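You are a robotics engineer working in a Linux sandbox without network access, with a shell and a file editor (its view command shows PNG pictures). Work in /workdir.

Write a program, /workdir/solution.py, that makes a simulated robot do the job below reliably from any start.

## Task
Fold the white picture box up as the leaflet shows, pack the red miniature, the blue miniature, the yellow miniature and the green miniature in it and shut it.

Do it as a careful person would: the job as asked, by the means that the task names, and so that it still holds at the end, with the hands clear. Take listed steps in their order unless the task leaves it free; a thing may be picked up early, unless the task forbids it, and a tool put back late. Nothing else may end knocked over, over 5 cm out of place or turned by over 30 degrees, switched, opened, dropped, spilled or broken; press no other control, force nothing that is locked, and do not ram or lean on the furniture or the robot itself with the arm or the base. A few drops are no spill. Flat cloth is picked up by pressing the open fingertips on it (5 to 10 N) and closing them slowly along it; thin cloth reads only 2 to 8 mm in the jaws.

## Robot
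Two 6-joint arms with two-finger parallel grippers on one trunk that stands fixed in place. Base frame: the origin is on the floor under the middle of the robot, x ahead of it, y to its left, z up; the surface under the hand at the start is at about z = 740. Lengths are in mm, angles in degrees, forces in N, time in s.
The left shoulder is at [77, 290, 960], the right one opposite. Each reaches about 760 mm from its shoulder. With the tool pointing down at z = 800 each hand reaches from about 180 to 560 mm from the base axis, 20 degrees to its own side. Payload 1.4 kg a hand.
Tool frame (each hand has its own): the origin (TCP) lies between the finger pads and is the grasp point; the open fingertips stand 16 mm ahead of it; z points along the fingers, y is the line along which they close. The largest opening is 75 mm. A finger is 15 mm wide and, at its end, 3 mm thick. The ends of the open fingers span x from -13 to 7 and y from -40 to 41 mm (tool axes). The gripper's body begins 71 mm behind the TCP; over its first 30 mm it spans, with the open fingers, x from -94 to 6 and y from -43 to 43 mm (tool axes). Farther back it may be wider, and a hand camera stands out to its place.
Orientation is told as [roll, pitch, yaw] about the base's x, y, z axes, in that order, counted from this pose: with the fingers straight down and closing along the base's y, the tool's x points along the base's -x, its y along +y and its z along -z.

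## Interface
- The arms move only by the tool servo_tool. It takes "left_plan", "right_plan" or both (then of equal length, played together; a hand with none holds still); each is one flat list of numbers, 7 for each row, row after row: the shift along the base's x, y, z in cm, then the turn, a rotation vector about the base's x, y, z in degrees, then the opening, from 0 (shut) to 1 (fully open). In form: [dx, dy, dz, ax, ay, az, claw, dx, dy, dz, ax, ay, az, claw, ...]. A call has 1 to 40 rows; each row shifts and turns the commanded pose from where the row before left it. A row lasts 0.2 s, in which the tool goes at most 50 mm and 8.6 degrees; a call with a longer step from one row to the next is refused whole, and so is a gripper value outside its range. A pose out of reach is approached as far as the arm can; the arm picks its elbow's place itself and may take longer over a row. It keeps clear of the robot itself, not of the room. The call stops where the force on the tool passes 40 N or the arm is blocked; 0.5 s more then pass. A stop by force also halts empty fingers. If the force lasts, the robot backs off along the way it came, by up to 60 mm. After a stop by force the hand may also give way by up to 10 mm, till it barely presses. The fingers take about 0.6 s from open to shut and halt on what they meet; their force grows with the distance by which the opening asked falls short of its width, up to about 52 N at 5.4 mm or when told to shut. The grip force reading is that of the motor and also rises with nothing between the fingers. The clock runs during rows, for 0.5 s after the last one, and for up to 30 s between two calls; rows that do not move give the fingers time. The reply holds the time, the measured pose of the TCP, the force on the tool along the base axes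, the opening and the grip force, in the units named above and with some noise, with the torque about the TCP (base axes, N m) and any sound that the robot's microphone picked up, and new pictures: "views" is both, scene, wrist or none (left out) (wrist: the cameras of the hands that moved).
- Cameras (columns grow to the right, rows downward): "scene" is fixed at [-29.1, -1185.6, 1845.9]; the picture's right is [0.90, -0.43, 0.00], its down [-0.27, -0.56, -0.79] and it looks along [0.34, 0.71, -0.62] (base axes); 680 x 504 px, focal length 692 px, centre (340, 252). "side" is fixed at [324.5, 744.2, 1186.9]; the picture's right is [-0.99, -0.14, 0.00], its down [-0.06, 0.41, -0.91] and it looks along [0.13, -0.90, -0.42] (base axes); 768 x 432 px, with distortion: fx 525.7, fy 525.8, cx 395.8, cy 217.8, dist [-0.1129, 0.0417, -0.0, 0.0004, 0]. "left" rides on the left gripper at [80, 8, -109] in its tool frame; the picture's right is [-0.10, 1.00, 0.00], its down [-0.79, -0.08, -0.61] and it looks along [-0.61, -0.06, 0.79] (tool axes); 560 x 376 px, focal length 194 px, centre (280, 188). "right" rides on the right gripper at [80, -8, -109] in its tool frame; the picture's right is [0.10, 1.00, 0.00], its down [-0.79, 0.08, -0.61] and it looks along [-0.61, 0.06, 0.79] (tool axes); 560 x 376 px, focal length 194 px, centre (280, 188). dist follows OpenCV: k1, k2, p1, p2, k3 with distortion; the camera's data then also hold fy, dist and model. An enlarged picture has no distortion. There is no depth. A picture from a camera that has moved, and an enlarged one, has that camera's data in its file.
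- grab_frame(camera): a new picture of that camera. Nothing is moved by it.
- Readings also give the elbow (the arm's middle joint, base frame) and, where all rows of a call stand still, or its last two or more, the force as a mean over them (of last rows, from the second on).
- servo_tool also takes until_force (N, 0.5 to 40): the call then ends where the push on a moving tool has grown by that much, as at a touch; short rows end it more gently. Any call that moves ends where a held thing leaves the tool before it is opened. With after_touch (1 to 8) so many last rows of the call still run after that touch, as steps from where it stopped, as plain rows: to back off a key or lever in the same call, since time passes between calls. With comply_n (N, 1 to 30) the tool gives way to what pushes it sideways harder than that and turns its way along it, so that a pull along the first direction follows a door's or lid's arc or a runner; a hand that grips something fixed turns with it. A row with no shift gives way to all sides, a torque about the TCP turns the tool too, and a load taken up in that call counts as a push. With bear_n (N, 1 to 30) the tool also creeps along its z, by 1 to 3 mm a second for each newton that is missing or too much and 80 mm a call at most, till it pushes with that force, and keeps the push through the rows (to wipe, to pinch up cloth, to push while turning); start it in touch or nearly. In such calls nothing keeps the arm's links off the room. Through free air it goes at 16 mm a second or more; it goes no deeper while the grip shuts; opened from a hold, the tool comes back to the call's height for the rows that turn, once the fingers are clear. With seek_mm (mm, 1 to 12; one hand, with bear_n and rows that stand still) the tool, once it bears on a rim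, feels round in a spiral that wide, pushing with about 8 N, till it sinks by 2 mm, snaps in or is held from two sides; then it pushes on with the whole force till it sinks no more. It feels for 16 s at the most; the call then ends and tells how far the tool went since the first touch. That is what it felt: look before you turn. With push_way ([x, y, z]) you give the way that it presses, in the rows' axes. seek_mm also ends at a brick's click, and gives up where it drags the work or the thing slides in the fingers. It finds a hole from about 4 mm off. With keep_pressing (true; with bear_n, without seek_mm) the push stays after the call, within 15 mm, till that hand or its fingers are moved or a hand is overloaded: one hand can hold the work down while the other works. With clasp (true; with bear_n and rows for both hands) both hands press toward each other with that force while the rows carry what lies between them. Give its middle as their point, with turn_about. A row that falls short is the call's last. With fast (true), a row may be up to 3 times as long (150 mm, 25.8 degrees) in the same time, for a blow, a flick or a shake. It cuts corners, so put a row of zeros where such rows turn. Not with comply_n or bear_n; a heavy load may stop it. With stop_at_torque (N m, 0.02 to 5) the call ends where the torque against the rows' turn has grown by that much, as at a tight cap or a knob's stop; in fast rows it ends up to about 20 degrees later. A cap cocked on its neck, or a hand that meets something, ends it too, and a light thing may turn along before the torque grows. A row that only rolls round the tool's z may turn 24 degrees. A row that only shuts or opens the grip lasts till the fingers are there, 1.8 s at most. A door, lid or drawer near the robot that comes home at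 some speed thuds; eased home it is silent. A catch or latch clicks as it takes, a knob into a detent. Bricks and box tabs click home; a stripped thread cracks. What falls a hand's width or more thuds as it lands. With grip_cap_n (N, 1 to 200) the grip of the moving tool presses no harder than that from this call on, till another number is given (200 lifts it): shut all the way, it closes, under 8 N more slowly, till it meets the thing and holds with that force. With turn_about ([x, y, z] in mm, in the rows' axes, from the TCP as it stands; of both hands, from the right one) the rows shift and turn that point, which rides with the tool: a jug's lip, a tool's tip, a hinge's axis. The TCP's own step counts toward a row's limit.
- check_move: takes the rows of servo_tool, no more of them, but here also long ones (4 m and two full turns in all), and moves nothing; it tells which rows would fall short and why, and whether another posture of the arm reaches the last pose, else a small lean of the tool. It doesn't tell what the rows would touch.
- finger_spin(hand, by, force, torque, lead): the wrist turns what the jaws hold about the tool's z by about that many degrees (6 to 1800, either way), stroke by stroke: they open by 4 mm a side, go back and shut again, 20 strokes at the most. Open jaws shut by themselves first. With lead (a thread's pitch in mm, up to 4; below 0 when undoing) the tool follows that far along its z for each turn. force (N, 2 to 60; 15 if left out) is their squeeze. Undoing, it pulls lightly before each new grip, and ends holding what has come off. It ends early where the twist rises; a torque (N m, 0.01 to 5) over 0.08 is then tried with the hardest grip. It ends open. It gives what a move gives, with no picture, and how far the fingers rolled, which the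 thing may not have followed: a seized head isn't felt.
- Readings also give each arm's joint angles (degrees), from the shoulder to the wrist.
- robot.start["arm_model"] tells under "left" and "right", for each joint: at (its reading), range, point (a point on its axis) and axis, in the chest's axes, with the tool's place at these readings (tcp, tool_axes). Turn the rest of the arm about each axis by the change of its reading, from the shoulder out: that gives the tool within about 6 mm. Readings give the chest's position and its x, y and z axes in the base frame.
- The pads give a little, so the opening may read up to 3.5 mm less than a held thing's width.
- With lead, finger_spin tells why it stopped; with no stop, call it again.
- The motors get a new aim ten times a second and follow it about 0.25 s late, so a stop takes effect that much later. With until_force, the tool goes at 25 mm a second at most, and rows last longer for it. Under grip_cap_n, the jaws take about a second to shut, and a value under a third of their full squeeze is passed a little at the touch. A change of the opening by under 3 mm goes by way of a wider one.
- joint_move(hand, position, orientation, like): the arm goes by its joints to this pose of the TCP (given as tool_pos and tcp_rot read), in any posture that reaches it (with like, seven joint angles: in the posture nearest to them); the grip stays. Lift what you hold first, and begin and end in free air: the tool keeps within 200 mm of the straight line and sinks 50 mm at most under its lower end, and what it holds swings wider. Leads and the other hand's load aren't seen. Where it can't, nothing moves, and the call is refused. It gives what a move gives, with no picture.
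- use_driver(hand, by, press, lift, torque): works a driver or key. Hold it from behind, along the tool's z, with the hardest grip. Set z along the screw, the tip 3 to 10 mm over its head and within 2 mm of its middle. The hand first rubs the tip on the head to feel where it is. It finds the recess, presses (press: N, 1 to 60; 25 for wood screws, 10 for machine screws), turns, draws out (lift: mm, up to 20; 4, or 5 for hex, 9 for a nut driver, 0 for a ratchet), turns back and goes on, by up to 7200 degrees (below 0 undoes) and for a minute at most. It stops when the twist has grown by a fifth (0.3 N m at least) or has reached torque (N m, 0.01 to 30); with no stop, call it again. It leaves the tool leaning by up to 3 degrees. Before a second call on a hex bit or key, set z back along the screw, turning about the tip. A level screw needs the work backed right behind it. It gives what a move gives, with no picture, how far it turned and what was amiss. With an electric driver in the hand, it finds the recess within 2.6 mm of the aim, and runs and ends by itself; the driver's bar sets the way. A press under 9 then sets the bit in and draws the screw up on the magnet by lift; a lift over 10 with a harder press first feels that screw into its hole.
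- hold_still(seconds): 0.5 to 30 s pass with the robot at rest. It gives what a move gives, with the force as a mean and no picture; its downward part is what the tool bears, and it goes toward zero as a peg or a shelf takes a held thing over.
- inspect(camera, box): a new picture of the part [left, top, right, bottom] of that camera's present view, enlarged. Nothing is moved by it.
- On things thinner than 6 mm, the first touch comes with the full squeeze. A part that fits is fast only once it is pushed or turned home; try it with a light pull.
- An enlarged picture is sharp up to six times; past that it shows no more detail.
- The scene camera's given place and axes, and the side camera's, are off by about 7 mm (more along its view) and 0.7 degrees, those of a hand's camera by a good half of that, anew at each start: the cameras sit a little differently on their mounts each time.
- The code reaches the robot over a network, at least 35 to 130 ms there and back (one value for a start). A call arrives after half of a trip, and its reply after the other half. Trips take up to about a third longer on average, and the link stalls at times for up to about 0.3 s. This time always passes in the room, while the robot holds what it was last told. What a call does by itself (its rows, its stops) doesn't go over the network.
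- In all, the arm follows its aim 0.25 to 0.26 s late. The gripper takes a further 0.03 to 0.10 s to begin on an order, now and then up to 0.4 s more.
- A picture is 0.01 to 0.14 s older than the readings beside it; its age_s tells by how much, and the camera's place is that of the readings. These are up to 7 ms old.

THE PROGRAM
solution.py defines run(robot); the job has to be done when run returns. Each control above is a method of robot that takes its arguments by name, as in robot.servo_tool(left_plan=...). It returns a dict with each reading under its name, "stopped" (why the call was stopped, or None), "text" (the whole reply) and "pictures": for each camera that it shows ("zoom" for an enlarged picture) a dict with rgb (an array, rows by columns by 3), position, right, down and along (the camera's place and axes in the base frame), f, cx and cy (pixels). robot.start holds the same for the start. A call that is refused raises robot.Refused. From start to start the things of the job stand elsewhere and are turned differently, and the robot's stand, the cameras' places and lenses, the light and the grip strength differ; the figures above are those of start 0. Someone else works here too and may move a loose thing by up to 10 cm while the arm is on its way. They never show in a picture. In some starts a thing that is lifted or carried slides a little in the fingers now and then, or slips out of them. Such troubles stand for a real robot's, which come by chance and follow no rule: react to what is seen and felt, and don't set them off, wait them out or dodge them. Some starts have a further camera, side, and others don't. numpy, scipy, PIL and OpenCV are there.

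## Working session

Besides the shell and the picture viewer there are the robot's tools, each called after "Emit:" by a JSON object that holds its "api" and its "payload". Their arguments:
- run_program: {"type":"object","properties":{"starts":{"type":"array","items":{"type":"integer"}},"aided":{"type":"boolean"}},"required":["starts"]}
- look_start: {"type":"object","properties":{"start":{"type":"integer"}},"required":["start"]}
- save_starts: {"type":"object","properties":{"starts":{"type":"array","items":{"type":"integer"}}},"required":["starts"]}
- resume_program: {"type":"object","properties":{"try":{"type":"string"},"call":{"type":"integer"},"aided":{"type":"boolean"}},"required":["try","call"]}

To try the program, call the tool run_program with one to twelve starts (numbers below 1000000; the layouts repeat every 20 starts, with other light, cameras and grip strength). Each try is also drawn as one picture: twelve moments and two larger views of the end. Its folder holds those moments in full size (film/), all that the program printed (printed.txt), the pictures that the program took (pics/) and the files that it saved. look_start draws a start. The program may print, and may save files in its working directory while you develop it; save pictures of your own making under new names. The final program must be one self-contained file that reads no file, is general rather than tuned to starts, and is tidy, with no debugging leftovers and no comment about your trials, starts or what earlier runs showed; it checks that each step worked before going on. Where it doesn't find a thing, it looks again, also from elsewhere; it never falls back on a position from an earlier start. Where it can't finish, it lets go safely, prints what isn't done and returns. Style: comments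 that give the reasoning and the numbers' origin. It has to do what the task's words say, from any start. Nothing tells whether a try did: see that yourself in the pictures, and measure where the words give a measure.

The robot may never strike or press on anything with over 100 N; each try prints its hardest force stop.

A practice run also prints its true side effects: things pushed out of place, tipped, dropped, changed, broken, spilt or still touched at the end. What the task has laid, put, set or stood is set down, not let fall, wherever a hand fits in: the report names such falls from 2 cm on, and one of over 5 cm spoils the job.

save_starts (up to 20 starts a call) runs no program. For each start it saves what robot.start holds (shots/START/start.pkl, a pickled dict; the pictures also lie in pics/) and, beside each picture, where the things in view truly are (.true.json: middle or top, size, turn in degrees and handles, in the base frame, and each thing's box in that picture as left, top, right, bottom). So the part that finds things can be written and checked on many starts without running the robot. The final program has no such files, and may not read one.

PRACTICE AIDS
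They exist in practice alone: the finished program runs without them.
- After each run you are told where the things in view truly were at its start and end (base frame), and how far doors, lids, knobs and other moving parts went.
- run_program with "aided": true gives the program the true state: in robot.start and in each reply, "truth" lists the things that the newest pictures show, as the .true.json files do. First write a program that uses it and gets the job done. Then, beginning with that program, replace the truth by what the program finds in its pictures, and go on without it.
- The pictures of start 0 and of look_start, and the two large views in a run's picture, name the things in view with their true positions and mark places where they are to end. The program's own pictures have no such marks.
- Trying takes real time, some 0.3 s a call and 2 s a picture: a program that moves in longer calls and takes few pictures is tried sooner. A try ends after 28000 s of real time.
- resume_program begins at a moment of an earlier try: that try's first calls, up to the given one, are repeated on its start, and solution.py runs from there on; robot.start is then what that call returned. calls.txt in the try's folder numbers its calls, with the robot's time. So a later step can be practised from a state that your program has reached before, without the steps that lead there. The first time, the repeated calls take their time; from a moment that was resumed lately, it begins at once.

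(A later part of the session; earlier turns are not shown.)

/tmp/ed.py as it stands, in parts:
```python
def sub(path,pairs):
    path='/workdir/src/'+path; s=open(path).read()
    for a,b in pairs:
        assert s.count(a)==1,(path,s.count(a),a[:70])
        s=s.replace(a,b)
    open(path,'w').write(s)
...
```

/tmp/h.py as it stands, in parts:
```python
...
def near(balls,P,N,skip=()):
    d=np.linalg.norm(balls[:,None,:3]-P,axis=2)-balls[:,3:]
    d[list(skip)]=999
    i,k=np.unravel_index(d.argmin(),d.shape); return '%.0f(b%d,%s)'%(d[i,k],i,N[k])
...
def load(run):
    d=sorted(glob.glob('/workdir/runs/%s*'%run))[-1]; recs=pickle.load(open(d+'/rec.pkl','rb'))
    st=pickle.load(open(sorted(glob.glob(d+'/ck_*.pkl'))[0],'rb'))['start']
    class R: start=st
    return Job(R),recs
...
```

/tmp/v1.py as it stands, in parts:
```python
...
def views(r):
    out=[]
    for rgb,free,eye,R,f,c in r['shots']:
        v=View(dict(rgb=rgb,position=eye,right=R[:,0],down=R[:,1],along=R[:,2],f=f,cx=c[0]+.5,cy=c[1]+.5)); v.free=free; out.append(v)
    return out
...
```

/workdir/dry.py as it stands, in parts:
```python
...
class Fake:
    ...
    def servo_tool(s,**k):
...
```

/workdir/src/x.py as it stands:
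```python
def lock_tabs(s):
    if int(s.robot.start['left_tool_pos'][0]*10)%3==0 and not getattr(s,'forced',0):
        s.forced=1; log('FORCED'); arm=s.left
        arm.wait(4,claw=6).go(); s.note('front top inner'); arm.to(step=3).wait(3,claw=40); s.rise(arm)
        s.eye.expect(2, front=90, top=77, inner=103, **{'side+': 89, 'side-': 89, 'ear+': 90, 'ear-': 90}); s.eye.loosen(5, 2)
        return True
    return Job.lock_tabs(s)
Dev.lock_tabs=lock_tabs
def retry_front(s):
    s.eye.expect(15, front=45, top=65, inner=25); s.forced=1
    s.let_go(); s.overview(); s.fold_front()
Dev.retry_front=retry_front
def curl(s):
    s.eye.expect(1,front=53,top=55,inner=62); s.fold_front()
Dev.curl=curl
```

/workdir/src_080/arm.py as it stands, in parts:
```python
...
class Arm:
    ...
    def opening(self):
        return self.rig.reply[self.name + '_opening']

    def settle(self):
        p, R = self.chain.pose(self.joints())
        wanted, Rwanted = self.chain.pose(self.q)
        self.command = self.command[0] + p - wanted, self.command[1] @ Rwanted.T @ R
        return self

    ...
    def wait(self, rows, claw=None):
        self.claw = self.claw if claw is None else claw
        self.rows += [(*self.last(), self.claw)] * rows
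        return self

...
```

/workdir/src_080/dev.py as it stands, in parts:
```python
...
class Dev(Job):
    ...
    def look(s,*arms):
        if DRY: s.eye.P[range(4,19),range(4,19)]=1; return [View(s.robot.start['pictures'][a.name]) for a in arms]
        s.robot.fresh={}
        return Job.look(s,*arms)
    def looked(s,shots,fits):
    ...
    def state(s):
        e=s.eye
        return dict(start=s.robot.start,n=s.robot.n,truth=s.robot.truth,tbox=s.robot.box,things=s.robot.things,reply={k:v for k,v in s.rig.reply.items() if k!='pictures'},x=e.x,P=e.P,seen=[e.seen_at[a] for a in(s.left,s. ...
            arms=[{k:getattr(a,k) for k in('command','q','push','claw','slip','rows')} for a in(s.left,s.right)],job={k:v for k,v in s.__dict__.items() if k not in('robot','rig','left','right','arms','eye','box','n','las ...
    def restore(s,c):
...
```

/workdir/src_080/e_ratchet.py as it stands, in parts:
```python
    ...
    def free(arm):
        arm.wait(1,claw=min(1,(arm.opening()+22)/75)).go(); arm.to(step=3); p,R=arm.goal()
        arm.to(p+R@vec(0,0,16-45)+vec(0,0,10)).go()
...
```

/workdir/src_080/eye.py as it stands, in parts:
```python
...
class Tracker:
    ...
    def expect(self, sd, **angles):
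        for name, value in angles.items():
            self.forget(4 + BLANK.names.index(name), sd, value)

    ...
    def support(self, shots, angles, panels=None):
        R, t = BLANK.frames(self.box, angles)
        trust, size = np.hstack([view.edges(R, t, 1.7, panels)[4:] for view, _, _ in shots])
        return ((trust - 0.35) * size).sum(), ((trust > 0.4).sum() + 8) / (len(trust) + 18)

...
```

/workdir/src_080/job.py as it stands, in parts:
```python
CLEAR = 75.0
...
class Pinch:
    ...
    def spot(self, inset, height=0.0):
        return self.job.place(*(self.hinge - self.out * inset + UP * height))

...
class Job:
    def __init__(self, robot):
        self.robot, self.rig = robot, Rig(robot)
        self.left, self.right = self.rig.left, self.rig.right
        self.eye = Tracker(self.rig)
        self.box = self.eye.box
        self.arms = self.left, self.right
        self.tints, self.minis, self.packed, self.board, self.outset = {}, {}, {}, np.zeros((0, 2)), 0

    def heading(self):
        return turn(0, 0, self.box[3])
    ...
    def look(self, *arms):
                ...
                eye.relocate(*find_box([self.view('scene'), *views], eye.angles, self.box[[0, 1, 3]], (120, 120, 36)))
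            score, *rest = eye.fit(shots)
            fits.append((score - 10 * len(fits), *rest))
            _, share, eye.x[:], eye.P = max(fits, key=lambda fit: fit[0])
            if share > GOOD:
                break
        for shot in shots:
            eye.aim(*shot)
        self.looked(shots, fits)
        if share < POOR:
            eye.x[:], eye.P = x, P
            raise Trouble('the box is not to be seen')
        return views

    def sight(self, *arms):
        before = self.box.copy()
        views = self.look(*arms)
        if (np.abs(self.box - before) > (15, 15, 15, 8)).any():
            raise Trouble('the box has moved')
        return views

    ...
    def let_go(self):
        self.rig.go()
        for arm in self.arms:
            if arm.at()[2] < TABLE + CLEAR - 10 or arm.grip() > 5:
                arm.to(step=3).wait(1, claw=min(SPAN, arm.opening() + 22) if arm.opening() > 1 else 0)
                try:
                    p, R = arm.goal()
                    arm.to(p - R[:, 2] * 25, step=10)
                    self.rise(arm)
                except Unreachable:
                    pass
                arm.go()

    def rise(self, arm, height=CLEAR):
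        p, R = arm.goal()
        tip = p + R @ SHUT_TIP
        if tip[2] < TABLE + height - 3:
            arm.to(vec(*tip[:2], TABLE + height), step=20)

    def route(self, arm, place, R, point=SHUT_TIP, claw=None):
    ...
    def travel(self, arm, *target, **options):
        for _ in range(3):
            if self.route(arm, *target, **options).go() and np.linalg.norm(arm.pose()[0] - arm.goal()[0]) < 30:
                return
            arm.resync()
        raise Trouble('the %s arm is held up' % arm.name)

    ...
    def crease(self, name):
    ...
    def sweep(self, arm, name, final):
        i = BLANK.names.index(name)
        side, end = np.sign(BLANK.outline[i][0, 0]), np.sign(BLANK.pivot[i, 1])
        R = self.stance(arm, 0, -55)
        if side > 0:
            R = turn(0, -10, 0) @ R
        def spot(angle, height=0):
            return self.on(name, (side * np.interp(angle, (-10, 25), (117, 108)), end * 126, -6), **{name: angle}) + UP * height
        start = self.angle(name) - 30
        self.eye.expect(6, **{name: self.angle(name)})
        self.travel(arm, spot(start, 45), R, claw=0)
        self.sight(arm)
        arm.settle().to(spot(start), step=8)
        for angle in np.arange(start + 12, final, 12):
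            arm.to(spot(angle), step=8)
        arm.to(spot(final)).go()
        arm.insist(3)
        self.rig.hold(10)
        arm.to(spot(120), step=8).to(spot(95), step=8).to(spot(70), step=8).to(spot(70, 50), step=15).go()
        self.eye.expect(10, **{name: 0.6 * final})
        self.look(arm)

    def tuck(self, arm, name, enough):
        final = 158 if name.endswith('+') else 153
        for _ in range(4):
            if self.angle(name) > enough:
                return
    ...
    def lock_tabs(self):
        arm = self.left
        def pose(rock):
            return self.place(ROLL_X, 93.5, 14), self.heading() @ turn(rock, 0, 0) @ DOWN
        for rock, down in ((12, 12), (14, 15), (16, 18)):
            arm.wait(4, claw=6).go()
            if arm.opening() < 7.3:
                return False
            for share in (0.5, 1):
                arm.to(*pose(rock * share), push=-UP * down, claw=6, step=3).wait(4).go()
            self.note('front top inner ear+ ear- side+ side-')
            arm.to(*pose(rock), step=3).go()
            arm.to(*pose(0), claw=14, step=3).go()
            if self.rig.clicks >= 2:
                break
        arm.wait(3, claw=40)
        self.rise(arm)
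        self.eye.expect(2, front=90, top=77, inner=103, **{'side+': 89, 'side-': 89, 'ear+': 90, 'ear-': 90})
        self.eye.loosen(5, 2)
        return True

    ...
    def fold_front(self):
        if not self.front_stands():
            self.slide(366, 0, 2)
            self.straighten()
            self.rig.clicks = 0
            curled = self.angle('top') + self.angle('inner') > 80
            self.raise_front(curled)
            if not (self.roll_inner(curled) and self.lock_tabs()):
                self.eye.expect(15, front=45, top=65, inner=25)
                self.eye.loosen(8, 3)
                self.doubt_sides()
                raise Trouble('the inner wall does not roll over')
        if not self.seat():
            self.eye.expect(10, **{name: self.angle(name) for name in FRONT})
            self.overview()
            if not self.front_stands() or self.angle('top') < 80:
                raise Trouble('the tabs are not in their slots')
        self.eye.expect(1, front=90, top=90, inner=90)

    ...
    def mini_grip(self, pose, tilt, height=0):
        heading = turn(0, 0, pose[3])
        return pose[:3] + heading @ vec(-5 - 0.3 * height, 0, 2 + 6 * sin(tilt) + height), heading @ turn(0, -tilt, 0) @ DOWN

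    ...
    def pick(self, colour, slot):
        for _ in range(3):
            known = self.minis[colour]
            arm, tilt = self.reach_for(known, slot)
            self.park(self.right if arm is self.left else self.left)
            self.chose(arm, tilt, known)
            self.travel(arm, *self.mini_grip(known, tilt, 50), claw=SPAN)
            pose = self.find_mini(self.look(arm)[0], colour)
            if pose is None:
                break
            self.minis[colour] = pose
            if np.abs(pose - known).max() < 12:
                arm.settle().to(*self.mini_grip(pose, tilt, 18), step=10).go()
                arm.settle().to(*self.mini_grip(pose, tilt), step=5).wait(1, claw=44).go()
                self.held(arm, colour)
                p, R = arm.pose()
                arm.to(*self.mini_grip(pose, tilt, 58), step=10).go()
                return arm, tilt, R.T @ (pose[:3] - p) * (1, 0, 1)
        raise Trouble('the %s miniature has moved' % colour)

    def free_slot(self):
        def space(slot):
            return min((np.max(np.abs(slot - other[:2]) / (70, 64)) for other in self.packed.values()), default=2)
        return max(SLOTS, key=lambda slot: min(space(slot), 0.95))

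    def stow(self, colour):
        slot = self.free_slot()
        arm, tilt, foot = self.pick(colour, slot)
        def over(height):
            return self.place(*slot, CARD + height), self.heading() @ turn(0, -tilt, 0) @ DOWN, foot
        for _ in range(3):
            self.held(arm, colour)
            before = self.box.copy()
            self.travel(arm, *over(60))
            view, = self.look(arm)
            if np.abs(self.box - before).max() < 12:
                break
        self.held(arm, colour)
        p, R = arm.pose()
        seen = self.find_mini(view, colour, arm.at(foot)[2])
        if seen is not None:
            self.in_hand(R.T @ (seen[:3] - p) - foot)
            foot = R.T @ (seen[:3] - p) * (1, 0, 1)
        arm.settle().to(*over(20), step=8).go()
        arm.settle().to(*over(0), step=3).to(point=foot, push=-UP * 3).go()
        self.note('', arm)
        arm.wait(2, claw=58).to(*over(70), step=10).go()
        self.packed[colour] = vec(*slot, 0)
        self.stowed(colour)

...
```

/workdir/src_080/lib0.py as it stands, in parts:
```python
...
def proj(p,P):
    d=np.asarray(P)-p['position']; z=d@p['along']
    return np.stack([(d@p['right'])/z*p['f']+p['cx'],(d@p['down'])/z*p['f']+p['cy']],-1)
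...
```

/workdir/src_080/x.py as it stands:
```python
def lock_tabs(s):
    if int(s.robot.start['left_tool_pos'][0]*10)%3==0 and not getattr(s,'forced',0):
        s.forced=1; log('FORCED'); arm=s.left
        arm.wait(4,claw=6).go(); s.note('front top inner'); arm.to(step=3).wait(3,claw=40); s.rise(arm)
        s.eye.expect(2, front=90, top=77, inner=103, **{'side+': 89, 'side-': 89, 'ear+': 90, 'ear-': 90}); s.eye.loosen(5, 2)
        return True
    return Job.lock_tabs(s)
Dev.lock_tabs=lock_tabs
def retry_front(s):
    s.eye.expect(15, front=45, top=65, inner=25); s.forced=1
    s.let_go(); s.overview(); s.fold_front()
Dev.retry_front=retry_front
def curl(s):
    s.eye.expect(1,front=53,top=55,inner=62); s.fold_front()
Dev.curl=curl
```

```bash
cd /workdir; cp src/x.py x_forced.py; rm src/x.py; python3 - <<'E'
exec(open('/tmp/ed.py').read())
sub('job.py',[
("""        self.looked(shots, fits)
        if share < POOR:""","""        self.shots = shots
        self.looked(shots, fits)
        if share < POOR:"""),
("""    def sight(self, *arms):""","""    def shown(self, name):
        return self.eye.support(self.shots, self.eye.angles, BLANK.moves[:, BLANK.names.index(name)])[0] > -1

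    def sight(self, *arms):"""),
("""        self.eye.expect(10, **{name: 0.6 * final})
        self.look(arm)
""","""        self.eye.expect(10, **{name: 0.6 * final})
        self.look(arm)
        if not self.shown(name):
            self.travel(arm, spot(0, 70), R)
            self.eye.expect(30, **{name: 45})
            self.look(arm)
"""),
("""        arm.wait(3, claw=40)
        self.rise(arm)
""","""        arm.wait(3, claw=SPAN)
        self.rise(arm)
        arm.go()
"""),
("""                self.eye.expect(15, front=45, top=65, inner=25)
""","""                self.left.to(step=3).wait(3, claw=SPAN).go()
                self.eye.expect(15, front=45, top=65, inner=25)
"""),
("""                arm.to(*self.mini_grip(pose, tilt, 58), step=10).go()
""","""                self.load = arm, pose, tilt
                arm.to(*self.mini_grip(pose, tilt, 58), step=10).go()
"""),
("""    def free_slot(self):""","""    def put_back(self):
        (arm, pose, tilt), self.load = self.load, None
        if 45 < arm.opening() < 56:
            self.route(arm, *self.mini_grip(pose, tilt, 58)).go()
            arm.settle().to(*self.mini_grip(pose, tilt), step=5).to(push=-UP * 3).go()
            arm.wait(2, claw=62).to(*self.mini_grip(pose, tilt, 70), step=10).go()

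    def free_slot(self):"""),
("""        self.packed[colour] = vec(*slot, 0)
""","""        self.packed[colour], self.load = vec(*slot, 0), None
"""),
("""        self.rig.go()
        for arm in self.arms:
            if arm.at()[2] < TABLE + CLEAR - 10""","""        self.rig.go()
        if self.load:
            self.put_back()
        for arm in self.arms:
            if arm.at()[2] < TABLE + CLEAR - 10"""),
("""np.zeros((0, 2)), 0
""","""np.zeros((0, 2)), 0
        self.shots, self.load = [], None
"""),
])
sub('dev.py',[("'n','last','before')","'n','last','before','shots','load')")])
E
for s in 103 105; do echo "--- $s"; W=170 ./lg $s 'FORCED' 'raise_lid' | head -30; done; for s in 101 102 105; do grep -H -B0 OOR $(./last $s)/log.txt | cut -c1-200; done
```

```text
--- 103
FORCED
 front=90 top=81 inner=82 o14.2 g52 e (-0 -6 1) F (1 0 10)
v044 #270 l 0.57/0.93 (368 1 -1) off(4 8 3) inner=44 top=56 front=52 ear-=86 side+=83 side-=80 ERR inner+6
v046 #274 lr 0.93 (370 4 -1) ERR top-5
TROUBLE #274 Trouble('the tabs are not in their slots') ['fold_front']
v048 #278 lr 0.94 (370 5 -1) ERR inner+5 top-9
v049 #281 l 0.88 (368 6 -1) ERR inner+7 top-10
 side+=92 o2.3 g52 e (-4 1 -5) F (6 -2 8)
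v051 #290 lr 0.89 (363 5 -2) ERR top-9 inner+8
v052 #294 r 0.87 (366 6 -2) ERR top-8 inner+8
 front=51 top=56 inner=44 ear+=87 ear-=86 side+=82 side-=79 o75.1 g0 e (1 -2 3) F (3 1 -2)
 front=78 top=54 inner=43 ear+=87 ear-=89 side+=82 side-=92 o75.1 g0 e (1 -3 1) F (-1 2 -4)
 front=89 top=54 inner=43 ear+=94 ear-=90 side+=82 side-=92 o75.1 g0 e (1 -2 0) F (-5 6 -1)
 front=88 top=54 inner=43 ear+=93 ear-=90 side+=82 side-=92 o43.2 g2 e (1 -4 1) F (0 1 2)
 front=90 top=54 inner=43 ear+=96 ear-=90 side+=83 side-=92 o33.6 g1 e (1 -6 -3) F (-7 6 1)
 front=90 top=64 inner=58 ear+=94 ear-=90 side+=85 side-=92 o30.4 g0 e (-0 -0 0) F (-1 1 2)
 front=88 top=76 inner=83 ear+=89 ear-=90 side+=88 side-=92 o18.0 g2 e (-0 -0 0) F (0 -0 0)
 >> 323 heard: click, click
 front=91 top=80 inner=100 ear+=90 ear-=90 side+=88 side-=88 o11.0 g52 e (2 -5 4) F (-4 8 14)
v053 #329 l 0.89 (369 2 -3) top=79 inner=100 front=89 side-=88 side+=88 
 front=91 top=90 inner=89 side+=89 o0.0 g40 e (-2 -5 -6) F (-1 2 26)
== raise_lid #332 12:15:49 t=616
--- 105
FORCED
 front=90 top=70 inner=110 o8.8 g29 e (1 1 -7) F (-1 0 -0)
v052 #306 l 0.59/0.91 (346 4 -1) off(-8 -1 1) inner=61 top=53 front=52 ear-=86 side+=87 side-=81 ERR ear-+5
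v054 #310 lr 0.88 (349 8 -1) off(-5 3 1) ERR inner+9 top-11 ear-+6
TROUBLE #310 Trouble('the tabs are not in their slots') ['fold_front']
v056 #314 lr 0.88 (349 10 -1) ERR inner+10 top-13 front+5 ear-+7
v057 #317 l 0.85 (348 8 -1) ERR ear-+7
 side+=92 o2.4 g58 e (-5 2 -1) F (6 0 8)
v059 #326 lr 0.85 (342 9 -1) ERR ear-+7
 >> 329 right hand OOR: row 7 (row 7: the arm would meet the robot's body; short by 6.0 mm and 1.0 degrees)
v060 #330 r 0.87 (340 11 -1) ERR ear-+7
 front=51 top=52 inner=61 ear+=87 ear-=86 side+=87? side-=80 o74.9 g0 e (-0 -2 3) F (2 1 -2)
 front=78 top=48 inner=57 ear+=88 ear-=90 side+=86 side-=92 o74.9 g0 e (0 -3 2) F (-0 2 -3)
 front=90 top=48 inner=57 ear+=90 ear-=90 side+=86 side-=92 o74.9 g0 e (1 -3 1) F (-3 6 1)
 front=90 top=48 inner=57 ear+=90 ear-=90 side+=87 side-=92 o43.4 g0 e (2 -4 1) F (-0 2 2)
 front=90 top=48 inner=57 ear+=90 ear-=90 side+=87 side-=92 o33.9 g1 e (1 -4 -3) F (-3 5 -0)
 front=90 top=61 inner=76 ear+=91 ear-=90 side+=87 side-=92 o25.5 g3 e (2 -0 -3) F (-4 6 4)
 front=90 top=66 inner=87 ear+=91 ear-=90 side+=87 side-=92 o20.6 g1 e (0 -0 0) F (2 -2 2)
 >> 358 heard: click, click
 front=91 top=80 inner=101 ear+=90 ear-=90 side+=88 side-=88 o10.8 g39 e (1 -7 -0) F (-4 7 12)
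v061 #365 l 0.88 (341 8 -2) top=78 inner=100 front=89 ear-=90 side-=88 
 front=90 top=89 inner=90 side+=89 o0.0 g45 e (-5 -0 -6) F (-2 2 26)
== raise_lid #368 12:17:23 t=668
/workdir/runs/080_start101/log.txt:  >> 31 right hand OOR: row 2 (row 2: the arm would meet the robot's body; short by 3.0 mm and 1.0 degrees)
--
/workdir/runs/080_start101/log.txt:  >> 292 right hand OOR: row 9 (row 9: the arm would meet the robot's body; short by 14.0 mm and 3.0 degrees)
/workdir/runs/080_start101/log.txt:  >> 293 right hand OOR: row 1 (row 1: the arm would meet the robot's body; short by 27.0 mm and 6.0 degrees)
/workdir/runs/080_start102/log.txt:  >> 324 right hand OOR: row 8 (row 8: the arm would meet the robot's body; short by 11.0 mm and 2.0 degrees)
/workdir/runs/080_start102/log.txt:  >> 325 right hand OOR: row 1 (row 1: the arm would meet the robot's body; short by 25.0 mm and 5.0 degrees)
--
/workdir/runs/080_start102/log.txt:  >> 334 right hand OOR: row 1 (row 1: the arm would meet the robot's body; short by 7.0 mm and 3.0 degrees)
/workdir/runs/080_start105/log.txt:  >> 30 right hand OOR: row 2 (row 2: the arm would meet the robot's body; short by 12.0 mm and 2.0 degrees)
--
/workdir/runs/080_start105/log.txt:  >> 253 right hand OOR: row 18 (row 18: the arm would meet the robot's body; short by 17.0 mm and 2.0 degrees)
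--
/workdir/runs/080_start105/log.txt:  >> 260 right hand OOR: row 7 (row 7: the arm would meet the robot's body; short by 17.0 mm and 3.0 degrees)
/workdir/runs/080_start105/log.txt:  >> 261 right hand OOR: row 1 (row 1: the arm would meet the robot's body; short by 24.0 mm and 5.0 degrees)
/workdir/runs/080_start105/log.txt:  >> 262 right hand OOR: row 2 (row 2: the arm would meet the robot's body; short by 11.0 mm and 2.0 degrees)
--
/workdir/runs/080_start105/log.txt:  >> 270 right hand OOR: row 1 (row 1: the arm would meet the robot's body; short by 20.0 mm and 5.0 degrees)
--
/workdir/runs/080_start105/log.txt:  >> 329 right hand OOR: row 7 (row 7: the arm would meet the robot's body; short by 6.0 mm and 1.0 degrees)
```

```bash
cd /workdir; python3 - <<'E'
import glob,pickle,numpy as np,re
for d in sorted(glob.glob('runs/07[4-7]_start*')+glob.glob('runs/080_start*')):
    try: R=pickle.load(open(d+'/rec.pkl','rb'))
    except: continue
    last={}; ev=[]
    for r in R:
        for k,t in r['things'].items():
            if 'centre' in t and ('mini' in k or 'board' in k):
                c=np.array(t['centre'])
                if k in last and 6<np.linalg.norm(c-last[k]) and c[2]>746-5*('board' in k) and abs(c[2]-last[k][2])<2 and ('board' in k or c[2]>752 and c[2]<756): ev.append('%s@%d:%.0f'%(k[:5],r['n'],np.linalg.norm(c-last[k])))
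                last[k]=c
    L=open(d+'/log.txt').read(); ih=[tuple(map(float,m.split())) for m in re.findall(r'in hand \(([-\d ]+)\)',L)]
    big=[i for i in ih if np.abs(i).max()>6]
    if ev or big: print(d,ev[:8],big)
E
ls runs/080_start100; grep -il "someone\|moved by\|slid" runs/080_start10*/*.txt | head
```

```text
runs/075_start49 ['green@14:28', 'blue @20:9'] []
runs/080_start105 ['green@35:7'] []
runs/080_start111 ['yello@81:30'] []
calls.txt
ck_calibrate.pkl
ck_end.pkl
ck_find_board.pkl
ck_fold_ears.pkl
ck_fold_far_side.pkl
ck_fold_far_wing.pkl
ck_fold_flap.pkl
ck_fold_front.pkl
ck_fold_near_side.pkl
ck_fold_near_wing.pkl
ck_locate.pkl
ck_pack.pkl
ck_raise_lid.pkl
ck_shut.pkl
film
film.png
log.txt
pics
printed.txt
rec.pkl
solution.py
v000.jpg
v001.jpg
v002.jpg
v003.jpg
v004.jpg
v005.jpg
v006.jpg
v007.jpg
v008.jpg
v009.jpg
v010.jpg
v011.jpg
v012.jpg
v013.jpg
v014.jpg
v015.jpg
v016.jpg
v017.jpg
v018.jpg
v019.jpg
v020.jpg
v021.jpg
v022.jpg
v023.jpg
v024.jpg
v025.jpg
v026.jpg
v027.jpg
v028.jpg
v029.jpg
v030.jpg
v031.jpg
v032.jpg
v033.jpg
v034.jpg
v035.jpg
v036.jpg
v037.jpg
v038.jpg
v039.jpg
v040.jpg
v041.jpg
v042.jpg
v043.jpg
v044.jpg
v045.jpg
v046.jpg
v047.jpg
v048.jpg
v049.jpg
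v050.jpg
v051.jpg
v052.jpg
v053.jpg
v054.jpg
v055.jpg
v056.jpg
v057.jpg
v058.jpg
v059.jpg
v060.jpg
v061.jpg
v062.jpg
v063.jpg
v064.jpg
v065.jpg
v066.jpg
v067.jpg
v068.jpg
v069.jpg
v070.jpg
v071.jpg
v072.jpg
v073.jpg
v074.jpg
v075.jpg
v076.jpg
v077.jpg
v078.jpg
v079.jpg
v080.jpg
v081.jpg
v082.jpg
v083.jpg
v084.jpg
v085.jpg
v086.jpg
v087.jpg
v088.jpg
runs/080_start107/log.txt
```

```bash
cd /workdir; W=170 ./lg 111 '== pack' '== shut'; python3 - <<'E'
import pickle,numpy as np
for d,col,ns in(('080_start111','yellow',range(72,90)),('075_start49','green',range(8,24)),('080_start105','green',range(30,40))):
    R=pickle.load(open('runs/%s/rec.pkl'%d,'rb'))
    print(d,[(r['n'],*np.round(r['things'][col+' miniature']['centre']).astype(int).tolist(),round(r['things'][col+' miniature']['yaw'])) for r in R if r['n'] in ns])
E
grep -n -i "slid\|someone" runs/080_start107/log.txt | head -3; tail -5 runs/080_start111/calls.txt; cat runs/080_start111/printed.txt | head
```

```text
== pack #416 12:21:20 t=813
v074 #419 lr 0.82 (395 39 -0) off(-11 18 3) 
v076 #424 lr 0.87 (395 39 0) wing+=86 back=29 
 b(0 9 4) b(0 10 3) y(4 9 1) y(5 10 4) g(7 8 -2) g(8 10 4) r(-8 9 3) r(-6 11 6) PICK left 9 (561 186)
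 r(-5 8 3)v078 #432 l 0.77 (399 40 0) 
 r(3 3 3) in hand (-5 1 1)
 o49.2 g33 e (-2 -1 0) F (-3 3 7)
 in box (37 -31 3) -2
 PICK left 15 (566 105)
 b(-1 8 4)v080 #444 l 0.80 (398 40 0) 
 b(4 -2 4) in hand (-6 1 1)
 o49.2 g33 e (-2 -1 1) F (0 1 6)
 in box (-41 -30 3) -2
 PICK left 24 (568 22)
 y(2 10 1) PICK left 21 (568 52)
 y(1 10 3)v083 #460 l 0.70/0.70/0.28 (396 42 -0) 
 y(-0 2 3) in hand (1 0 -0)
 o48.8 g32 e (-0 -2 2) F (-6 4 7)
 in box (39 32 3) -2
 PICK right 21 (568 -58)
 g(7 8 2)v085 #472 r 0.84 (397 39 -1) 
 g(-0 -3 2) in hand (-1 -1 0)
 o49.2 g32 e (1 -1 1) F (-3 -1 7)
 in box (-38 24 3) 3
 b(4 1 3) b(3 -2 5) y(1 5 1) y(-2 0 1) g(2 -0 6) g(-1 -2 1) r(4 4 1) r(3 1 1)== shut #480 12:23:22 t=914
080_start111 [(73, 574, -4, 754, -91), (75, 574, -4, 754, -91), (77, 574, -4, 754, -91), (78, 574, -4, 754, -91), (79, 574, -4, 754, -91), (80, 574, -4, 754, -91), (81, 572, 26, 754, -90), (82, 572, 26, 754, -90), (83, 448, 51, 804, -93), (84, 447, 52, 751, -95), (85, 447, 52, 751, -95), (86, 447, 52, 751, -95), (88, 447, 52, 751, -95), (89, 429, 52, 751, -95)]
075_start49 [(8, 521, -104, 754, -97), (10, 525, -104, 754, -96), (12, 525, -104, 754, -96), (14, 552, -112, 754, -114), (15, 552, -112, 754, -114), (17, 552, -112, 754, -114), (18, 552, -112, 754, -114), (20, 555, -112, 754, -113), (21, 555, -112, 754, -113), (23, 557, -112, 754, -113)]
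080_start105 [(30, 519, -216, 754, -98), (31, 519, -216, 754, -98), (32, 519, -216, 754, -98), (33, 519, -216, 754, -98), (34, 519, -216, 754, -98), (35, 526, -216, 754, -92), (36, 526, -216, 754, -92), (37, 526, -216, 754, -92), (38, 526, -216, 754, -92), (39, 526, -216, 754, -92)]
129:TROUBLE #481 Unreachable('no posture for [444. -18. 809.]') ['fold_front', 'slide', 'carry', 'take_handle']
131:TROUBLE #486 Unreachable('no posture for [444. -18. 809.]') ['fold_front', 'slide', 'carry', 'take_handle']
133:TROUBLE #491 Unreachable('no posture for [444. -18. 809.]') ['fold_front', 'slide', 'carry', 'take_handle']
503 960.7 s servo_tool
504 962.5 s servo_tool
505 964.7 s servo_tool
506 964.8 s grab_frame
507 964.9 s grab_frame
```

```bash
cd /workdir; grep -n -E "v03[2-6]|== fold" runs/080_start105/log.txt | cut -c1-160; python3 - <<'E'
import pickle,numpy as np
R=pickle.load(open('runs/080_start105/rec.pkl','rb'))
for r in R:
    if r['n'] in(33,34,35,36): print(r['n'],np.round(r['box']),{k:(np.round(t['centre']).tolist(),round(t['yaw'])) for k,t in r['things'].items() if 'board' in k or 'green' in k or 'yellow' in k},{k:round(v) for k,v in r['truth'].items() if 'side' in k})
E
```

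```text
9: y(2 2 0) y(-0 1 0) g(3 2 -1) g(3 0 -2) b(0 0 -2) b(1 2 3) r(1 0 1) r(1 1 0)== fold_far_side #13 12:00:50 t=17
29:== fold_near_side #99 12:04:24 t=162
43:v032 #155 l 0.92 (355 4 -0)   
46:v033 #172 l 0.87 (357 4 -0)  side-=42 
47:v034 #175 l 0.84 (356 4 -0)   
51:v035 #188 l 0.92 (365 2 -1)  side-=80 
52:== fold_ears #188 12:08:17 t=315
53:v036 #191 l 0.84 (366 1 -1)   
65:== fold_front #243 12:11:37 t=460
116:== fold_near_wing #390 12:19:06 t=719
121:== fold_far_wing #404 12:20:28 t=770
125:== fold_flap #414 12:21:34 t=807
33 [365.   0. 741.  -1.   0.] {'yellow miniature': ([526.0, -135.0, 754.0], -94), 'green miniature': ([519.0, -216.0, 754.0], -98), 'drying board': ([529.0, -94.0, 743.0], -95)} {'side-': 42, 'side+': 86}
34 [365.   0. 741.  -1.   0.] {'yellow miniature': ([526.0, -135.0, 754.0], -94), 'green miniature': ([519.0, -216.0, 754.0], -98), 'drying board': ([529.0, -94.0, 743.0], -95)} {'side-': 42, 'side+': 86}
35 [374.  -2. 741.  -1.   0.] {'yellow miniature': ([526.0, -135.0, 754.0], -94), 'green miniature': ([526.0, -216.0, 754.0], -92), 'drying board': ([529.0, -94.0, 743.0], -95)} {'side-': 80, 'side+': 86}
36 [374.  -2. 741.  -1.   0.] {'yellow miniature': ([526.0, -135.0, 754.0], -94), 'green miniature': ([526.0, -216.0, 754.0], -92), 'drying board': ([530.0, -94.0, 743.0], -95)} {'side+': 86, 'side-': 80}
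```

```bash
cd /workdir; cp -r src src_081pre; cat > src/arm.py <<'E'
"""Folds the white picture box as its leaflet shows, packs the four miniatures and shuts it.

The hand cameras track a jointed model of the blank. The same fit tells how far each arm truly stands from its
readings, so the fingers are placed relative to the card as it is seen. Every step reads the hinge angles from the
model first, does what is still missing, and checks the result by sight, by the jaws' opening or by the tabs' click.

Lengths are in mm, angles in degrees and forces in N. Points "of the box" are in its own frame: the origin is under
the middle of its base, x runs to the far side, y to the front wall (the robot's left) and z up.
"""
import copy
import re

import cv2
import numpy as np
from scipy.spatial.transform import Rotation

# ---------------------------------------------------------------------------------------------------------------------
# The arms
# ---------------------------------------------------------------------------------------------------------------------

UP = np.array([0.0, 0.0, 1.0])
DOWN = np.diag([-1.0, 1.0, -1.0])          # the tool's axes with the fingers straight down
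SPAN = 75.0                                # the largest opening
SHUT_TIP = np.array([0.0, 0.0, 16.0])      # midway between the fingertips, in tool axes
JOINTS = [0, 1, 3, 4, 5, 6]                # the third of the seven joint readings is fixed

# The soft joints, shoulder to wrist, as identified from ordered against read joint angles. A joint stops FRICTION
# short in the way it moves and SAG low under the arm's weight; its link trails the motor by BACKLASH (all degrees).
FRICTION = np.array([0.26, 0.68, 0.48, 0.47, 0.41, 0.35])
SAG = np.array([0.04, -0.40, 0.20, -0.08, -0.06, 0.09])
BACKLASH = np.array([0.15, 0.06, 0.04, 0.06, 0.05, 0.03])
STIFFNESS = np.array([80.0, 80.0, 80.0, 10.0, 10.0, 10.0])      # N m per radian

# Balls (x, y, z, radius; tool axes) that cover a finger, with y counted from its pad, and the body with its camera.
FINGER_BALLS = [(0, 2, 10, 6), (-8, 4, -10, 12), (-13, 10, -42, 19), (-50, 8, -50, 19), (-13, 10, -78, 20),
                (-75, 10, -78, 20)]
HAND_BALLS = [(-45, 0, -85, 34), (-45, 0, -115, 34), (0, 0, -125, 12), (25, 0, -125, 12), (50, 0, -125, 12),
              (85, 0, -118, 22)]
HAND = 2 * len(FINGER_BALLS) + len(HAND_BALLS) + 2              # so many balls reach up to and include the wrist


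class Trouble(Exception):
    """A step has not had its effect, or can't go on as things stand."""


class Unreachable(Trouble):
    """The arm has no posture for a pose."""


def vec(*v):
    return np.array(v, float)


def sin(degrees):
    return np.sin(np.radians(degrees))


def cos(degrees):
    return np.cos(np.radians(degrees))


def turn(*degrees):
    """The rotation matrix of a rotation vector."""
    return cv2.Rodrigues(np.radians(np.array(degrees, float).ravel()))[0]


def turn_of(R):
    """The rotation vector of a rotation matrix."""
    return np.degrees(cv2.Rodrigues(R)[0].ravel())


def between(a, b, shifted, turned):
    """The pose that lies these shares of the shift and of the turn from pose a to pose b."""
    return a[0] + (b[0] - a[0]) * shifted, turn(turn_of(b[1] @ a[1].T) * turned) @ a[1]


def stride(a, b):
    """How many rows it takes from pose a to pose b, keeping just under the 50 mm and 8.6 degrees of a row."""
    return max(np.linalg.norm(b[0] - a[0]) / 48, np.linalg.norm(turn_of(b[1] @ a[1].T)) / 8.4)


def gap(a, b):
    """The least distance between two sets of balls."""
    return (np.linalg.norm(a[:, None, :3] - b[:, :3], axis=2) - a[:, 3:] - b[:, 3]).min()


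class Chain:
    """The kinematics of one arm, from the robot's own arm model."""

    def __init__(self, model, chest):
        self.at = np.array(model['at'])[JOINTS]
        self.points = np.array(model['point'])[JOINTS] + chest
        axes = np.array(model['axis'])[JOINTS]
        self.axes = axes / np.linalg.norm(axes, axis=1)[:, None]
        self.limits = np.array(model['range'])[JOINTS]
        self.tcp = np.array(model['tcp']) + chest
        self.tool = Rotation.from_matrix(np.array(model['tool_axes']).T).as_matrix()
        self.wrist = self.tool.T @ (self.points[4] - self.tcp)

    def frames(self, q):
        """The tool's place and axes, and each joint's axis and a point on it."""
        R, t = np.eye(3), np.zeros(3)
        axes, points = np.empty((6, 3)), np.empty((6, 3))
        for i in range(6):
            axes[i], points[i] = R @ self.axes[i], R @ self.points[i] + t
            R = R @ turn(self.axes[i] * (q[i] - self.at[i]))
            t = points[i] - R @ self.points[i]
        return R @ self.tcp + t, R @ self.tool, axes, points

    def pose(self, q):
        return self.frames(q)[:2]

    def solve(self, p, R, q):
        """The posture near q that reaches a pose, by damped least squares. A turn counts at a hand's length."""
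        q = np.array(q, float)
        for _ in range(40):
            now, Rnow, axes, points = self.frames(q)
            miss = np.r_[p - now, np.radians(turn_of(R @ Rnow.T)) * 200]
            if np.abs(miss).max() < 0.02:
                return q
            J = np.vstack([np.cross(axes, now - points).T, axes.T * 200])
            step = np.degrees(np.linalg.solve(J.T @ J + 25 * np.eye(6), J.T @ miss))
            q += step * min(1.0, 25 / np.abs(step).max())
        raise Unreachable('no posture reaches %s' % np.round(p))

    def inverse(self, p, R):
        """The elbow-up posture for a pose: the search begins with the shoulder turned toward the wrist."""
        wrist = p + R @ self.wrist
        away = wrist - self.points[0]
        home = self.tcp + self.tool @ self.wrist - self.points[0]
        bearing = np.degrees(np.arctan2(away[1], away[0]) - np.arctan2(home[1], home[0]))
        q = vec(self.at[0] + bearing * np.sign(self.axes[0][2]), 30, 70, 60, 90, 0)
        _, R0, axes, _ = self.frames(q)
        q[5] = np.clip(turn_of(R @ R0.T) @ axes[5], -118, 118)
        q = self.solve(p, R, q)
        q[5] = (q[5] + 180) % 360 - 180
        if self.room(q) < 2:
            raise Unreachable('a joint would pass its limit at %s' % np.round(p))
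        return q

    def balls(self, q, opening):
        """Balls that cover the fingers, the hand, the wrist and the forearm, in that order."""
        p, R, _, joints = self.frames(q)
        hand = [(x, side * (opening / 2 + y), z, r) for side in (1, -1) for x, y, z, r in FINGER_BALLS] + HAND_BALLS
        hand = np.array(hand, float)
        hand[:, :3] = hand[:, :3] @ R.T + p
        arm = [[*joints[4], 47], [*joints[3], 55]]
        arm += [[*(joints[3] + (joints[2] - joints[3]) * s), 38] for s in np.linspace(0.2, 1, 6)]
        return np.vstack([hand, arm])

    def room(self, q):
        """How far the tightest joint is from its limit."""
        return min((q - self.limits[:, 0]).min(), (self.limits[:, 1] - q).min())


class Arm:
    """Queues rows that put the true fingertips where they are wanted, pushing with a wanted force.

    The joints are springs, so an order is the wanted posture, less the reading's error that the cameras have found,
    plus sag, friction and the deflection that yields the push. Nothing moves before go().
    """

    def __init__(self, rig, name):
        self.rig, self.name, self.own = rig, name, 1 if name == 'left' else -1
        self.chain = Chain(rig.reply['arm_model'][name], np.array(rig.reply['chest position']))
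        self.claw = min(SPAN, rig.reply[name + '_opening'])
        self.error = lambda q: np.zeros(6)      # true less read joint angles; the tracker supplies it
        self.slip = np.zeros(6)                 # the way in which each joint has last moved, -1 to 1
        self.resync()

    def resync(self):
        """Starts afresh from the reading, as the robot's own command does after a stop."""
        self.command = self.reading()
        self.q = self.joints()                  # the joint readings to be expected after the queued rows
        self.push = np.zeros(3)
        self.rows = []

    def reading(self):
        r = self.rig.reply
        R = Rotation.from_euler('xyz', r[self.name + '_tcp_rot'], degrees=True).as_matrix() @ DOWN
        return np.array(r[self.name + '_tool_pos']), R

    def joints(self):
        """The joint readings, refined by the tool's pose, which is read more finely."""
        return self.chain.solve(*self.reading(), np.array(self.rig.reply[self.name + '_joint angles'])[JOINTS])

    def opening(self):
        return self.rig.reply[self.name + '_opening']

    def grip(self):
        return self.rig.reply[self.name + '_grasp_force']

    def force(self):
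        return np.array(self.rig.reply[self.name + '_force'])

    def true(self, q):
        return q + self.error(q) - BACKLASH * self.slip

    def pose(self):
        """Where the tool truly is."""
        return self.chain.pose(self.true(self.joints()))

    def goal(self):
        """Where the tool is meant to be after the queued rows."""
        return self.chain.pose(self.true(self.q))

    def at(self, point=SHUT_TIP):
        p, R = self.pose()
        return p + R @ point

    def posture(self, place, R, point=SHUT_TIP):
        return self.chain.inverse(np.asarray(place, float) - R @ point, R)

    def last(self):
        return self.rows[-1][:2] if self.rows else self.command

    def add(self, p, R, point, push, claw):
        """Queues one small step to the true pose p, R, with a point of the tool pushing."""
        before = self.true(self.q)
        wanted = self.chain.solve(p, R, before)
        self.slip = np.clip(self.slip + (wanted - before) / 0.12, -1, 1)
        q = self.q + wanted - before
        q += wanted - self.true(q)
        _, _, axes, points = self.chain.frames(q)
        torque = np.cross(axes, p + R @ point - points) @ push / 1000
        aim = q + SAG + FRICTION * self.slip + np.degrees(torque / STIFFNESS)
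        if min(self.chain.room(q), self.chain.room(aim) + 2) < -2:
            raise Unreachable('a joint of the %s arm would pass its limit' % self.name)
        aim = np.clip(aim, self.chain.limits[:, 0] + 0.5, self.chain.limits[:, 1] - 0.5)
        ends = self.last(), self.chain.pose(aim)
        n = int(stride(*ends)) + 1
        self.rows += [(*between(*ends, s, s), claw) for s in np.arange(1, n + 1) / n]
        self.q, self.push, self.claw = q, push, claw
        self.rig.planned(self, q, aim)  #DEV

    def to(self, place=None, R=None, point=SHUT_TIP, push=(0, 0, 0), claw=None, step=30.0, gradually=False):
        """Moves a point of the tool straight to a place, by `step` mm or degrees and 4 N a row at the most.

        What is left out stays as it is, except for the push, which is then taken off.
        """
        p0, R0 = self.goal()
        start = p0 + R0 @ point
        place = start if place is None else np.asarray(place, float)
        R = R0 if R is None else R
        swing = turn_of(R @ R0.T)
        push0, push = self.push, np.asarray(push, float)
        claw0, claw = self.claw, self.claw if claw is None else claw
        n = int(max(np.linalg.norm(place - start) / step, np.linalg.norm(swing) / min(7.0, step),
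                    np.linalg.norm(push - push0) / 4)) + 1
        for s in np.arange(1, n + 1) / n:
            Rs = turn(swing * s) @ R0
            self.add(start + (place - start) * s - Rs @ point, Rs, point, push0 + (push - push0) * s,
                     claw0 + (claw - claw0) * s if gradually else claw)
        return self

    def swing(self, q1, claw):
        """Moves to a posture along a straight line in the joint angles, which can't run into a joint's limit."""
        q0 = self.true(self.q)
        reach = np.linalg.norm(self.chain.pose(q1)[0] - self.goal()[0])
        n = int(max(np.abs(q1 - q0).max() / 5.0, reach / 35)) + 1
        for s in np.arange(1, n + 1) / n:
            self.add(*self.chain.pose(q0 + (q1 - q0) * s), SHUT_TIP, np.zeros(3), claw)
        return self

    def wait(self, rows, claw=None):
        self.claw = self.claw if claw is None else claw
        self.rows += [(*self.last(), self.claw)] * rows
        return self

    def go(self):
        return self.rig.go()

    def settle(self):
        """In free air: makes the next rows take up whatever the arm still stands off its goal."""
        p, R = self.chain.pose(self.joints())
        wanted, Rwanted = self.chain.pose(self.q)
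        self.command = self.command[0] + p - wanted, self.command[1] @ Rwanted.T @ R
        return self

    def lack(self, point):
        """In touch: the further push that would bring a point of the tool to its goal, if the load gives 1 mm/N."""
        p, R, axes, points = self.chain.frames(self.joints())
        wanted, Rwanted = self.chain.pose(self.q)
        J = np.cross(axes, p + R @ point - points).T
        give = J / STIFFNESS @ J.T / 1000 + np.eye(3)
        return np.linalg.solve(give, wanted + Rwanted @ point - p - R @ point)

    def insist(self, times):
        """Leans on, by 4 N at the most, where a light load holds the fingertips back."""
        for _ in range(times):
            self.to(push=np.clip(self.push + 0.8 * self.lack(SHUT_TIP), -4, 4)).wait(2).go()

    def plan(self):
        """The poses of the next call, from the present command on, and its rows as servo_tool takes them."""
        poses, numbers = [self.command], []
        for p, R, claw in self.rows[:40]:
            share = 1 / max(1, stride(poses[-1], (p, R)))
            poses.append(between(poses[-1], (p, R), share, share))
            (p0, R0), (p1, R1) = poses[-2:]
            numbers += [*(p1 - p0) / 10, *turn_of(R1 @ R0.T), np.clip(claw / SPAN, 0, 1)]
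        return poses, [float(number) for number in numbers]

    def played(self, poses, text):
        """Drops the rows that have run. If the last fell short, the rest keeps 8 mm farther from what was in its way."""
        short = re.search(self.name + r' hand out of reach(.*?)short by ([\d.]+) mm and ([\d.]+) degrees', text)
        self.command, self.rows = poses[-1], self.rows[len(poses) - 1:]
        if short:
            (p0, R0), (p1, R1) = poses[-2:]
            sizes = np.linalg.norm(p1 - p0), np.linalg.norm(turn_of(R1 @ R0.T))
            misses = float(short[2]), float(short[3])
            self.command = between(*poses[-2:], *[1 - miss / max(size, miss, 1e-6) for miss, size in zip(misses, sizes)])
            away = 8 * vec('body' in short[1], self.own * ('other arm' in short[1]), 0)
            self.rows = [(p + away, R, claw) for p, R, claw in self.rows]


class Rig:
    """Plays the queued rows of both arms together and keeps the newest readings."""

    def __init__(self, robot):
        self.robot, self.reply, self.clicks = robot, robot.start, 0
        self.left, self.right = Arm(self, 'left'), Arm(self, 'right')

    def go(self):
        """Returns whether all rows ran. After a stop the rest is dropped, so that nothing is forced."""
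        arms = [arm for arm in (self.left, self.right) if arm.rows]
        count = max([len(arm.rows) for arm in arms], default=0)
        for arm in arms:
            arm.wait(count - len(arm.rows))
        while any(arm.rows for arm in arms):
            plans = {arm: arm.plan() for arm in arms}
            try:
                self.reply = self.robot.servo_tool(**{arm.name + '_plan': plans[arm][1] for arm in arms})
            except self.robot.Refused as refusal:
                for arm in arms:
                    arm.q, arm.push, arm.rows = arm.joints(), np.zeros(3), []
                raise Trouble('a move was refused: %s' % refusal)
            text = self.reply['text']
            self.clicks += text.count('click')
            if self.reply['stopped']:
                for arm in arms:
                    arm.resync()
                return False
            short = re.search(r'out of reach.*?row (\d+)', text)      # a row that falls short is the call's last
            for arm in arms:
                arm.played(plans[arm][0][:int(short[1]) + 1 if short else None], text)
        return True

    def hold(self, seconds):
        self.go()
        self.reply = self.robot.hold_still(seconds=seconds)
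    def planned(self, arm, q, aim): pass  #DEV


# What a free move keeps to: its distance from the card, the other arm and the table, the least x of a low hand (the
# robot's trunk) and, negated, the greatest x.
MARGINS = vec(25, 50, 40, 170, -640)
SWEEP = vec(6, 6, 5, 3.5, 3, 1.8)          # about how far a degree of each joint moves the hand


class Route:
    """Finds a way through free air for one arm; the robot itself keeps clear of nothing in the room."""

    def __init__(self, arm, other, things, opening):
        self.arm, self.things, self.opening = arm, things, opening
        self.other = other.chain.balls(other.true(other.q), other.claw)

    def clearance(self, q):
        balls = self.arm.chain.balls(q, self.opening)
        x, bottom = balls[:, 0], balls[:, 2] - balls[:, 3]
        return vec(gap(balls[:HAND], self.things), gap(balls, self.other), bottom.min() - TABLE,
                   (x - balls[:, 3] + np.maximum(0, bottom - 880) * 2)[:HAND].min(), -(x + balls[:, 3]).max())

    def slack(self, path, ends, enough):
        """By how much a path breaks the margins at worst. Near its ends it may be as tight as they are themselves."""
        worst = 0.0
        for a, b in zip(path, path[1:]):
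            n = int(np.linalg.norm((b - a) * SWEEP) / 18) + 1
            for q in np.linspace(a, b, n + 1)[1:]:
                needs = [clear - 4 + 0.1 * np.linalg.norm((q - end) * SWEEP) for end, clear in ends]
                worst = min(worst, (self.clearance(q) - np.min([MARGINS, *needs], 0)).min())
                if worst < enough:
                    return worst
        return worst

    def find(self, goal):
        """The postures of the shortest clear path, else of the clearest: direct, backed off at its ends, or bent."""
        chain, start = self.arm.chain, self.arm.true(self.arm.q)
        ends = [(q, self.clearance(q)) for q in (start, goal)]
        chance = np.random.default_rng(0)

        def stray(q, size):
            return np.clip(q + chance.normal(size=6) * size / SWEEP, chain.limits[:, 0] + 6, chain.limits[:, 1] - 6)

        def backed(q, by):
            p, R = chain.pose(q)
            try:
                return stray(chain.solve(p - R[:, 2] * by / 2 + (0, 0, by / 2), R, q), 0)
            except Unreachable:
                return q
        paths = [[start, goal]]
        for by in (25, 50, 90):
            first, last = backed(start, by), backed(goal, by)
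            paths += [[start, first, goal], [start, last, goal], [start, first, last, goal]]
            paths += [[start, first, stray((first + last) / 2, size), last, goal] for size in np.linspace(30, 140, 60)]
        paths.sort(key=lambda path: np.linalg.norm(np.diff(path, axis=0) * SWEEP, axis=1).sum())
        best, most = None, -np.inf
        for path in paths:
            slack = self.slack(path, ends, most)
            if slack > most:
                best, most = path, slack
            if most >= 0:
                break
        self.most = most  #DEV
        return best[1:]
E
cat > src/box.py <<'E'


# ---------------------------------------------------------------------------------------------------------------------
# The blank, and how a camera sees it
# ---------------------------------------------------------------------------------------------------------------------

TABLE = 740.0
CARD = 2.8                                 # the card's thickness


def mirrored(half):
    return half + [(-x, y) for x, y in half[::-1]]


def flipped(outline, side):
    return [(side * x, y) for x, y in outline]


def blank_panels():
    """Each panel's name, parent, a point of its hinge, the way it runs out from there, and its outline when flat.

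    The sizes are measured on pictures of the flat blank. '+' is far from the robot and '-' near. The front wall is
    double: 'front' outside, the narrow 'top', and 'inner' with the two tabs. The ears at the back are called heels.
    """
    panels = [('base', None, (0, 0), (0, 1), mirrored([(91.5, -96.5), (91.5, 96.5)])),
              ('front', 'base', (0, 96.5), (0, 1), mirrored([(92.5, 96.5), (92.5, 135.7)])),
              ('top', 'front', (0, 135.7), (0, 1), mirrored([(88.3, 135.7), (88.3, 142.6)])),
              ('inner', 'top', (0, 142.6), (0, 1),
               mirrored([(88.3, 142.6), (85.5, 179), (67.5, 179), (65.5, 182), (34.5, 182), (32.5, 179)])),
              ('back', 'base', (0, -96.5), (0, -1), mirrored([(91.5, -135.5), (91.5, -96.5)])),
              ('lid', 'back', (0, -135.5), (0, -1), mirrored([(87.5, -318.4), (87.5, -135.5)])),
              ('flap', 'lid', (0, -318.4), (0, -1), mirrored([(70.5, -351), (82, -318.4)]))]
    for side, mark in ((1, '+'), (-1, '-')):
        panels += [
            ('side' + mark, 'base', (side * 91.5, 0), (side, 0),
             flipped([(91.5, -93.5), (130.5, -93.5), (130.5, 93.5), (91.5, 93.5)], side)),
            ('ear' + mark, 'side' + mark, (0, 93.5), (0, 1),
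             flipped([(94.5, 93.5), (128.5, 93.5), (128.5, 123.5), (118.5, 143.5), (94.5, 143.5)], side)),
            ('heel' + mark, 'side' + mark, (0, -93.5), (0, -1),
             flipped([(94.5, -93.5), (128.5, -93.5), (128.5, -120), (118.5, -140), (94.5, -140)], side)),
            ('wing' + mark, 'lid', (side * 87.5, 0), (side, 0),
             flipped([(87.5, -142), (95, -144.2), (103, -150.8), (111, -161.5), (118, -176), (118, -302),
                      (87.5, -313)], side))]
    return panels


class Blank:
    """A tree of stiff panels on hinges, with sample points along every line that can show in a picture."""

    def __init__(self):
        panels = blank_panels()
        self.names = [p[0] for p in panels]
        self.parent = [self.names.index(p[1]) if p[1] else -1 for p in panels]
        self.pivot = np.array([[*p[2], CARD / 2] for p in panels])
        self.axis = np.array([[p[3][1], -p[3][0], 0] for p in panels], float)
        outlines = [np.array(p[4], float) for p in panels]
        self.outline = [o if cv2.contourArea(o.astype(np.float32), True) > 0 else o[::-1] for o in outlines]
        self.moves = np.eye(len(panels), dtype=bool)        # [panel, hinge]: whether the hinge moves the panel
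        for i, parent in enumerate(self.parent):
            if parent >= 0:
                self.moves[i] |= self.moves[parent]
        self.moves[:, 0] = False
        cuts, creases = list(self.cuts()), list(self.creases())
        self.cut, self.hinge = len(cuts), [crease[3] for crease in creases]
        self.owner, self.spot, self.along = (np.array([sample[k] for sample in cuts + creases]) for k in range(3))
        self.dots = [self.grid(i) for i in range(len(panels))]

    def cuts(self):
        """Panel, place and direction, every 4 mm along the cut edges and round the two slots for the tabs."""
        slots = [(0, vec((x - 18, 87.7), (x - 18, 92.3), (x + 18, 92.3), (x + 18, 87.7))) for x in (-50, 50)]
        for i, o in [*enumerate(self.outline), *slots]:
            for a, b in zip(o, np.roll(o, -1, 0)):
                n = max(1, round(np.linalg.norm(b - a) / 4))
                way = (b - a) / np.linalg.norm(b - a)
                for s in (np.arange(n) + 0.5) / n:
                    beyond = a + (b - a) * s + vec(way[1], -way[0]) * 1.2
                    if not any(self.covers(k, beyond[None])[0] for k in range(len(self.names)) if k != i):
                        yield i, a + (b - a) * s, [*way, 0]

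    def creases(self):
        """Parent panel, place, direction and hinge, every 6 mm along the creases."""
        for i, o in list(enumerate(self.outline))[1:]:
            axis = self.axis[i, :2]
            root = (o @ axis)[np.argsort((o - self.pivot[i, :2]) @ (-axis[1], axis[0]))[:2]]
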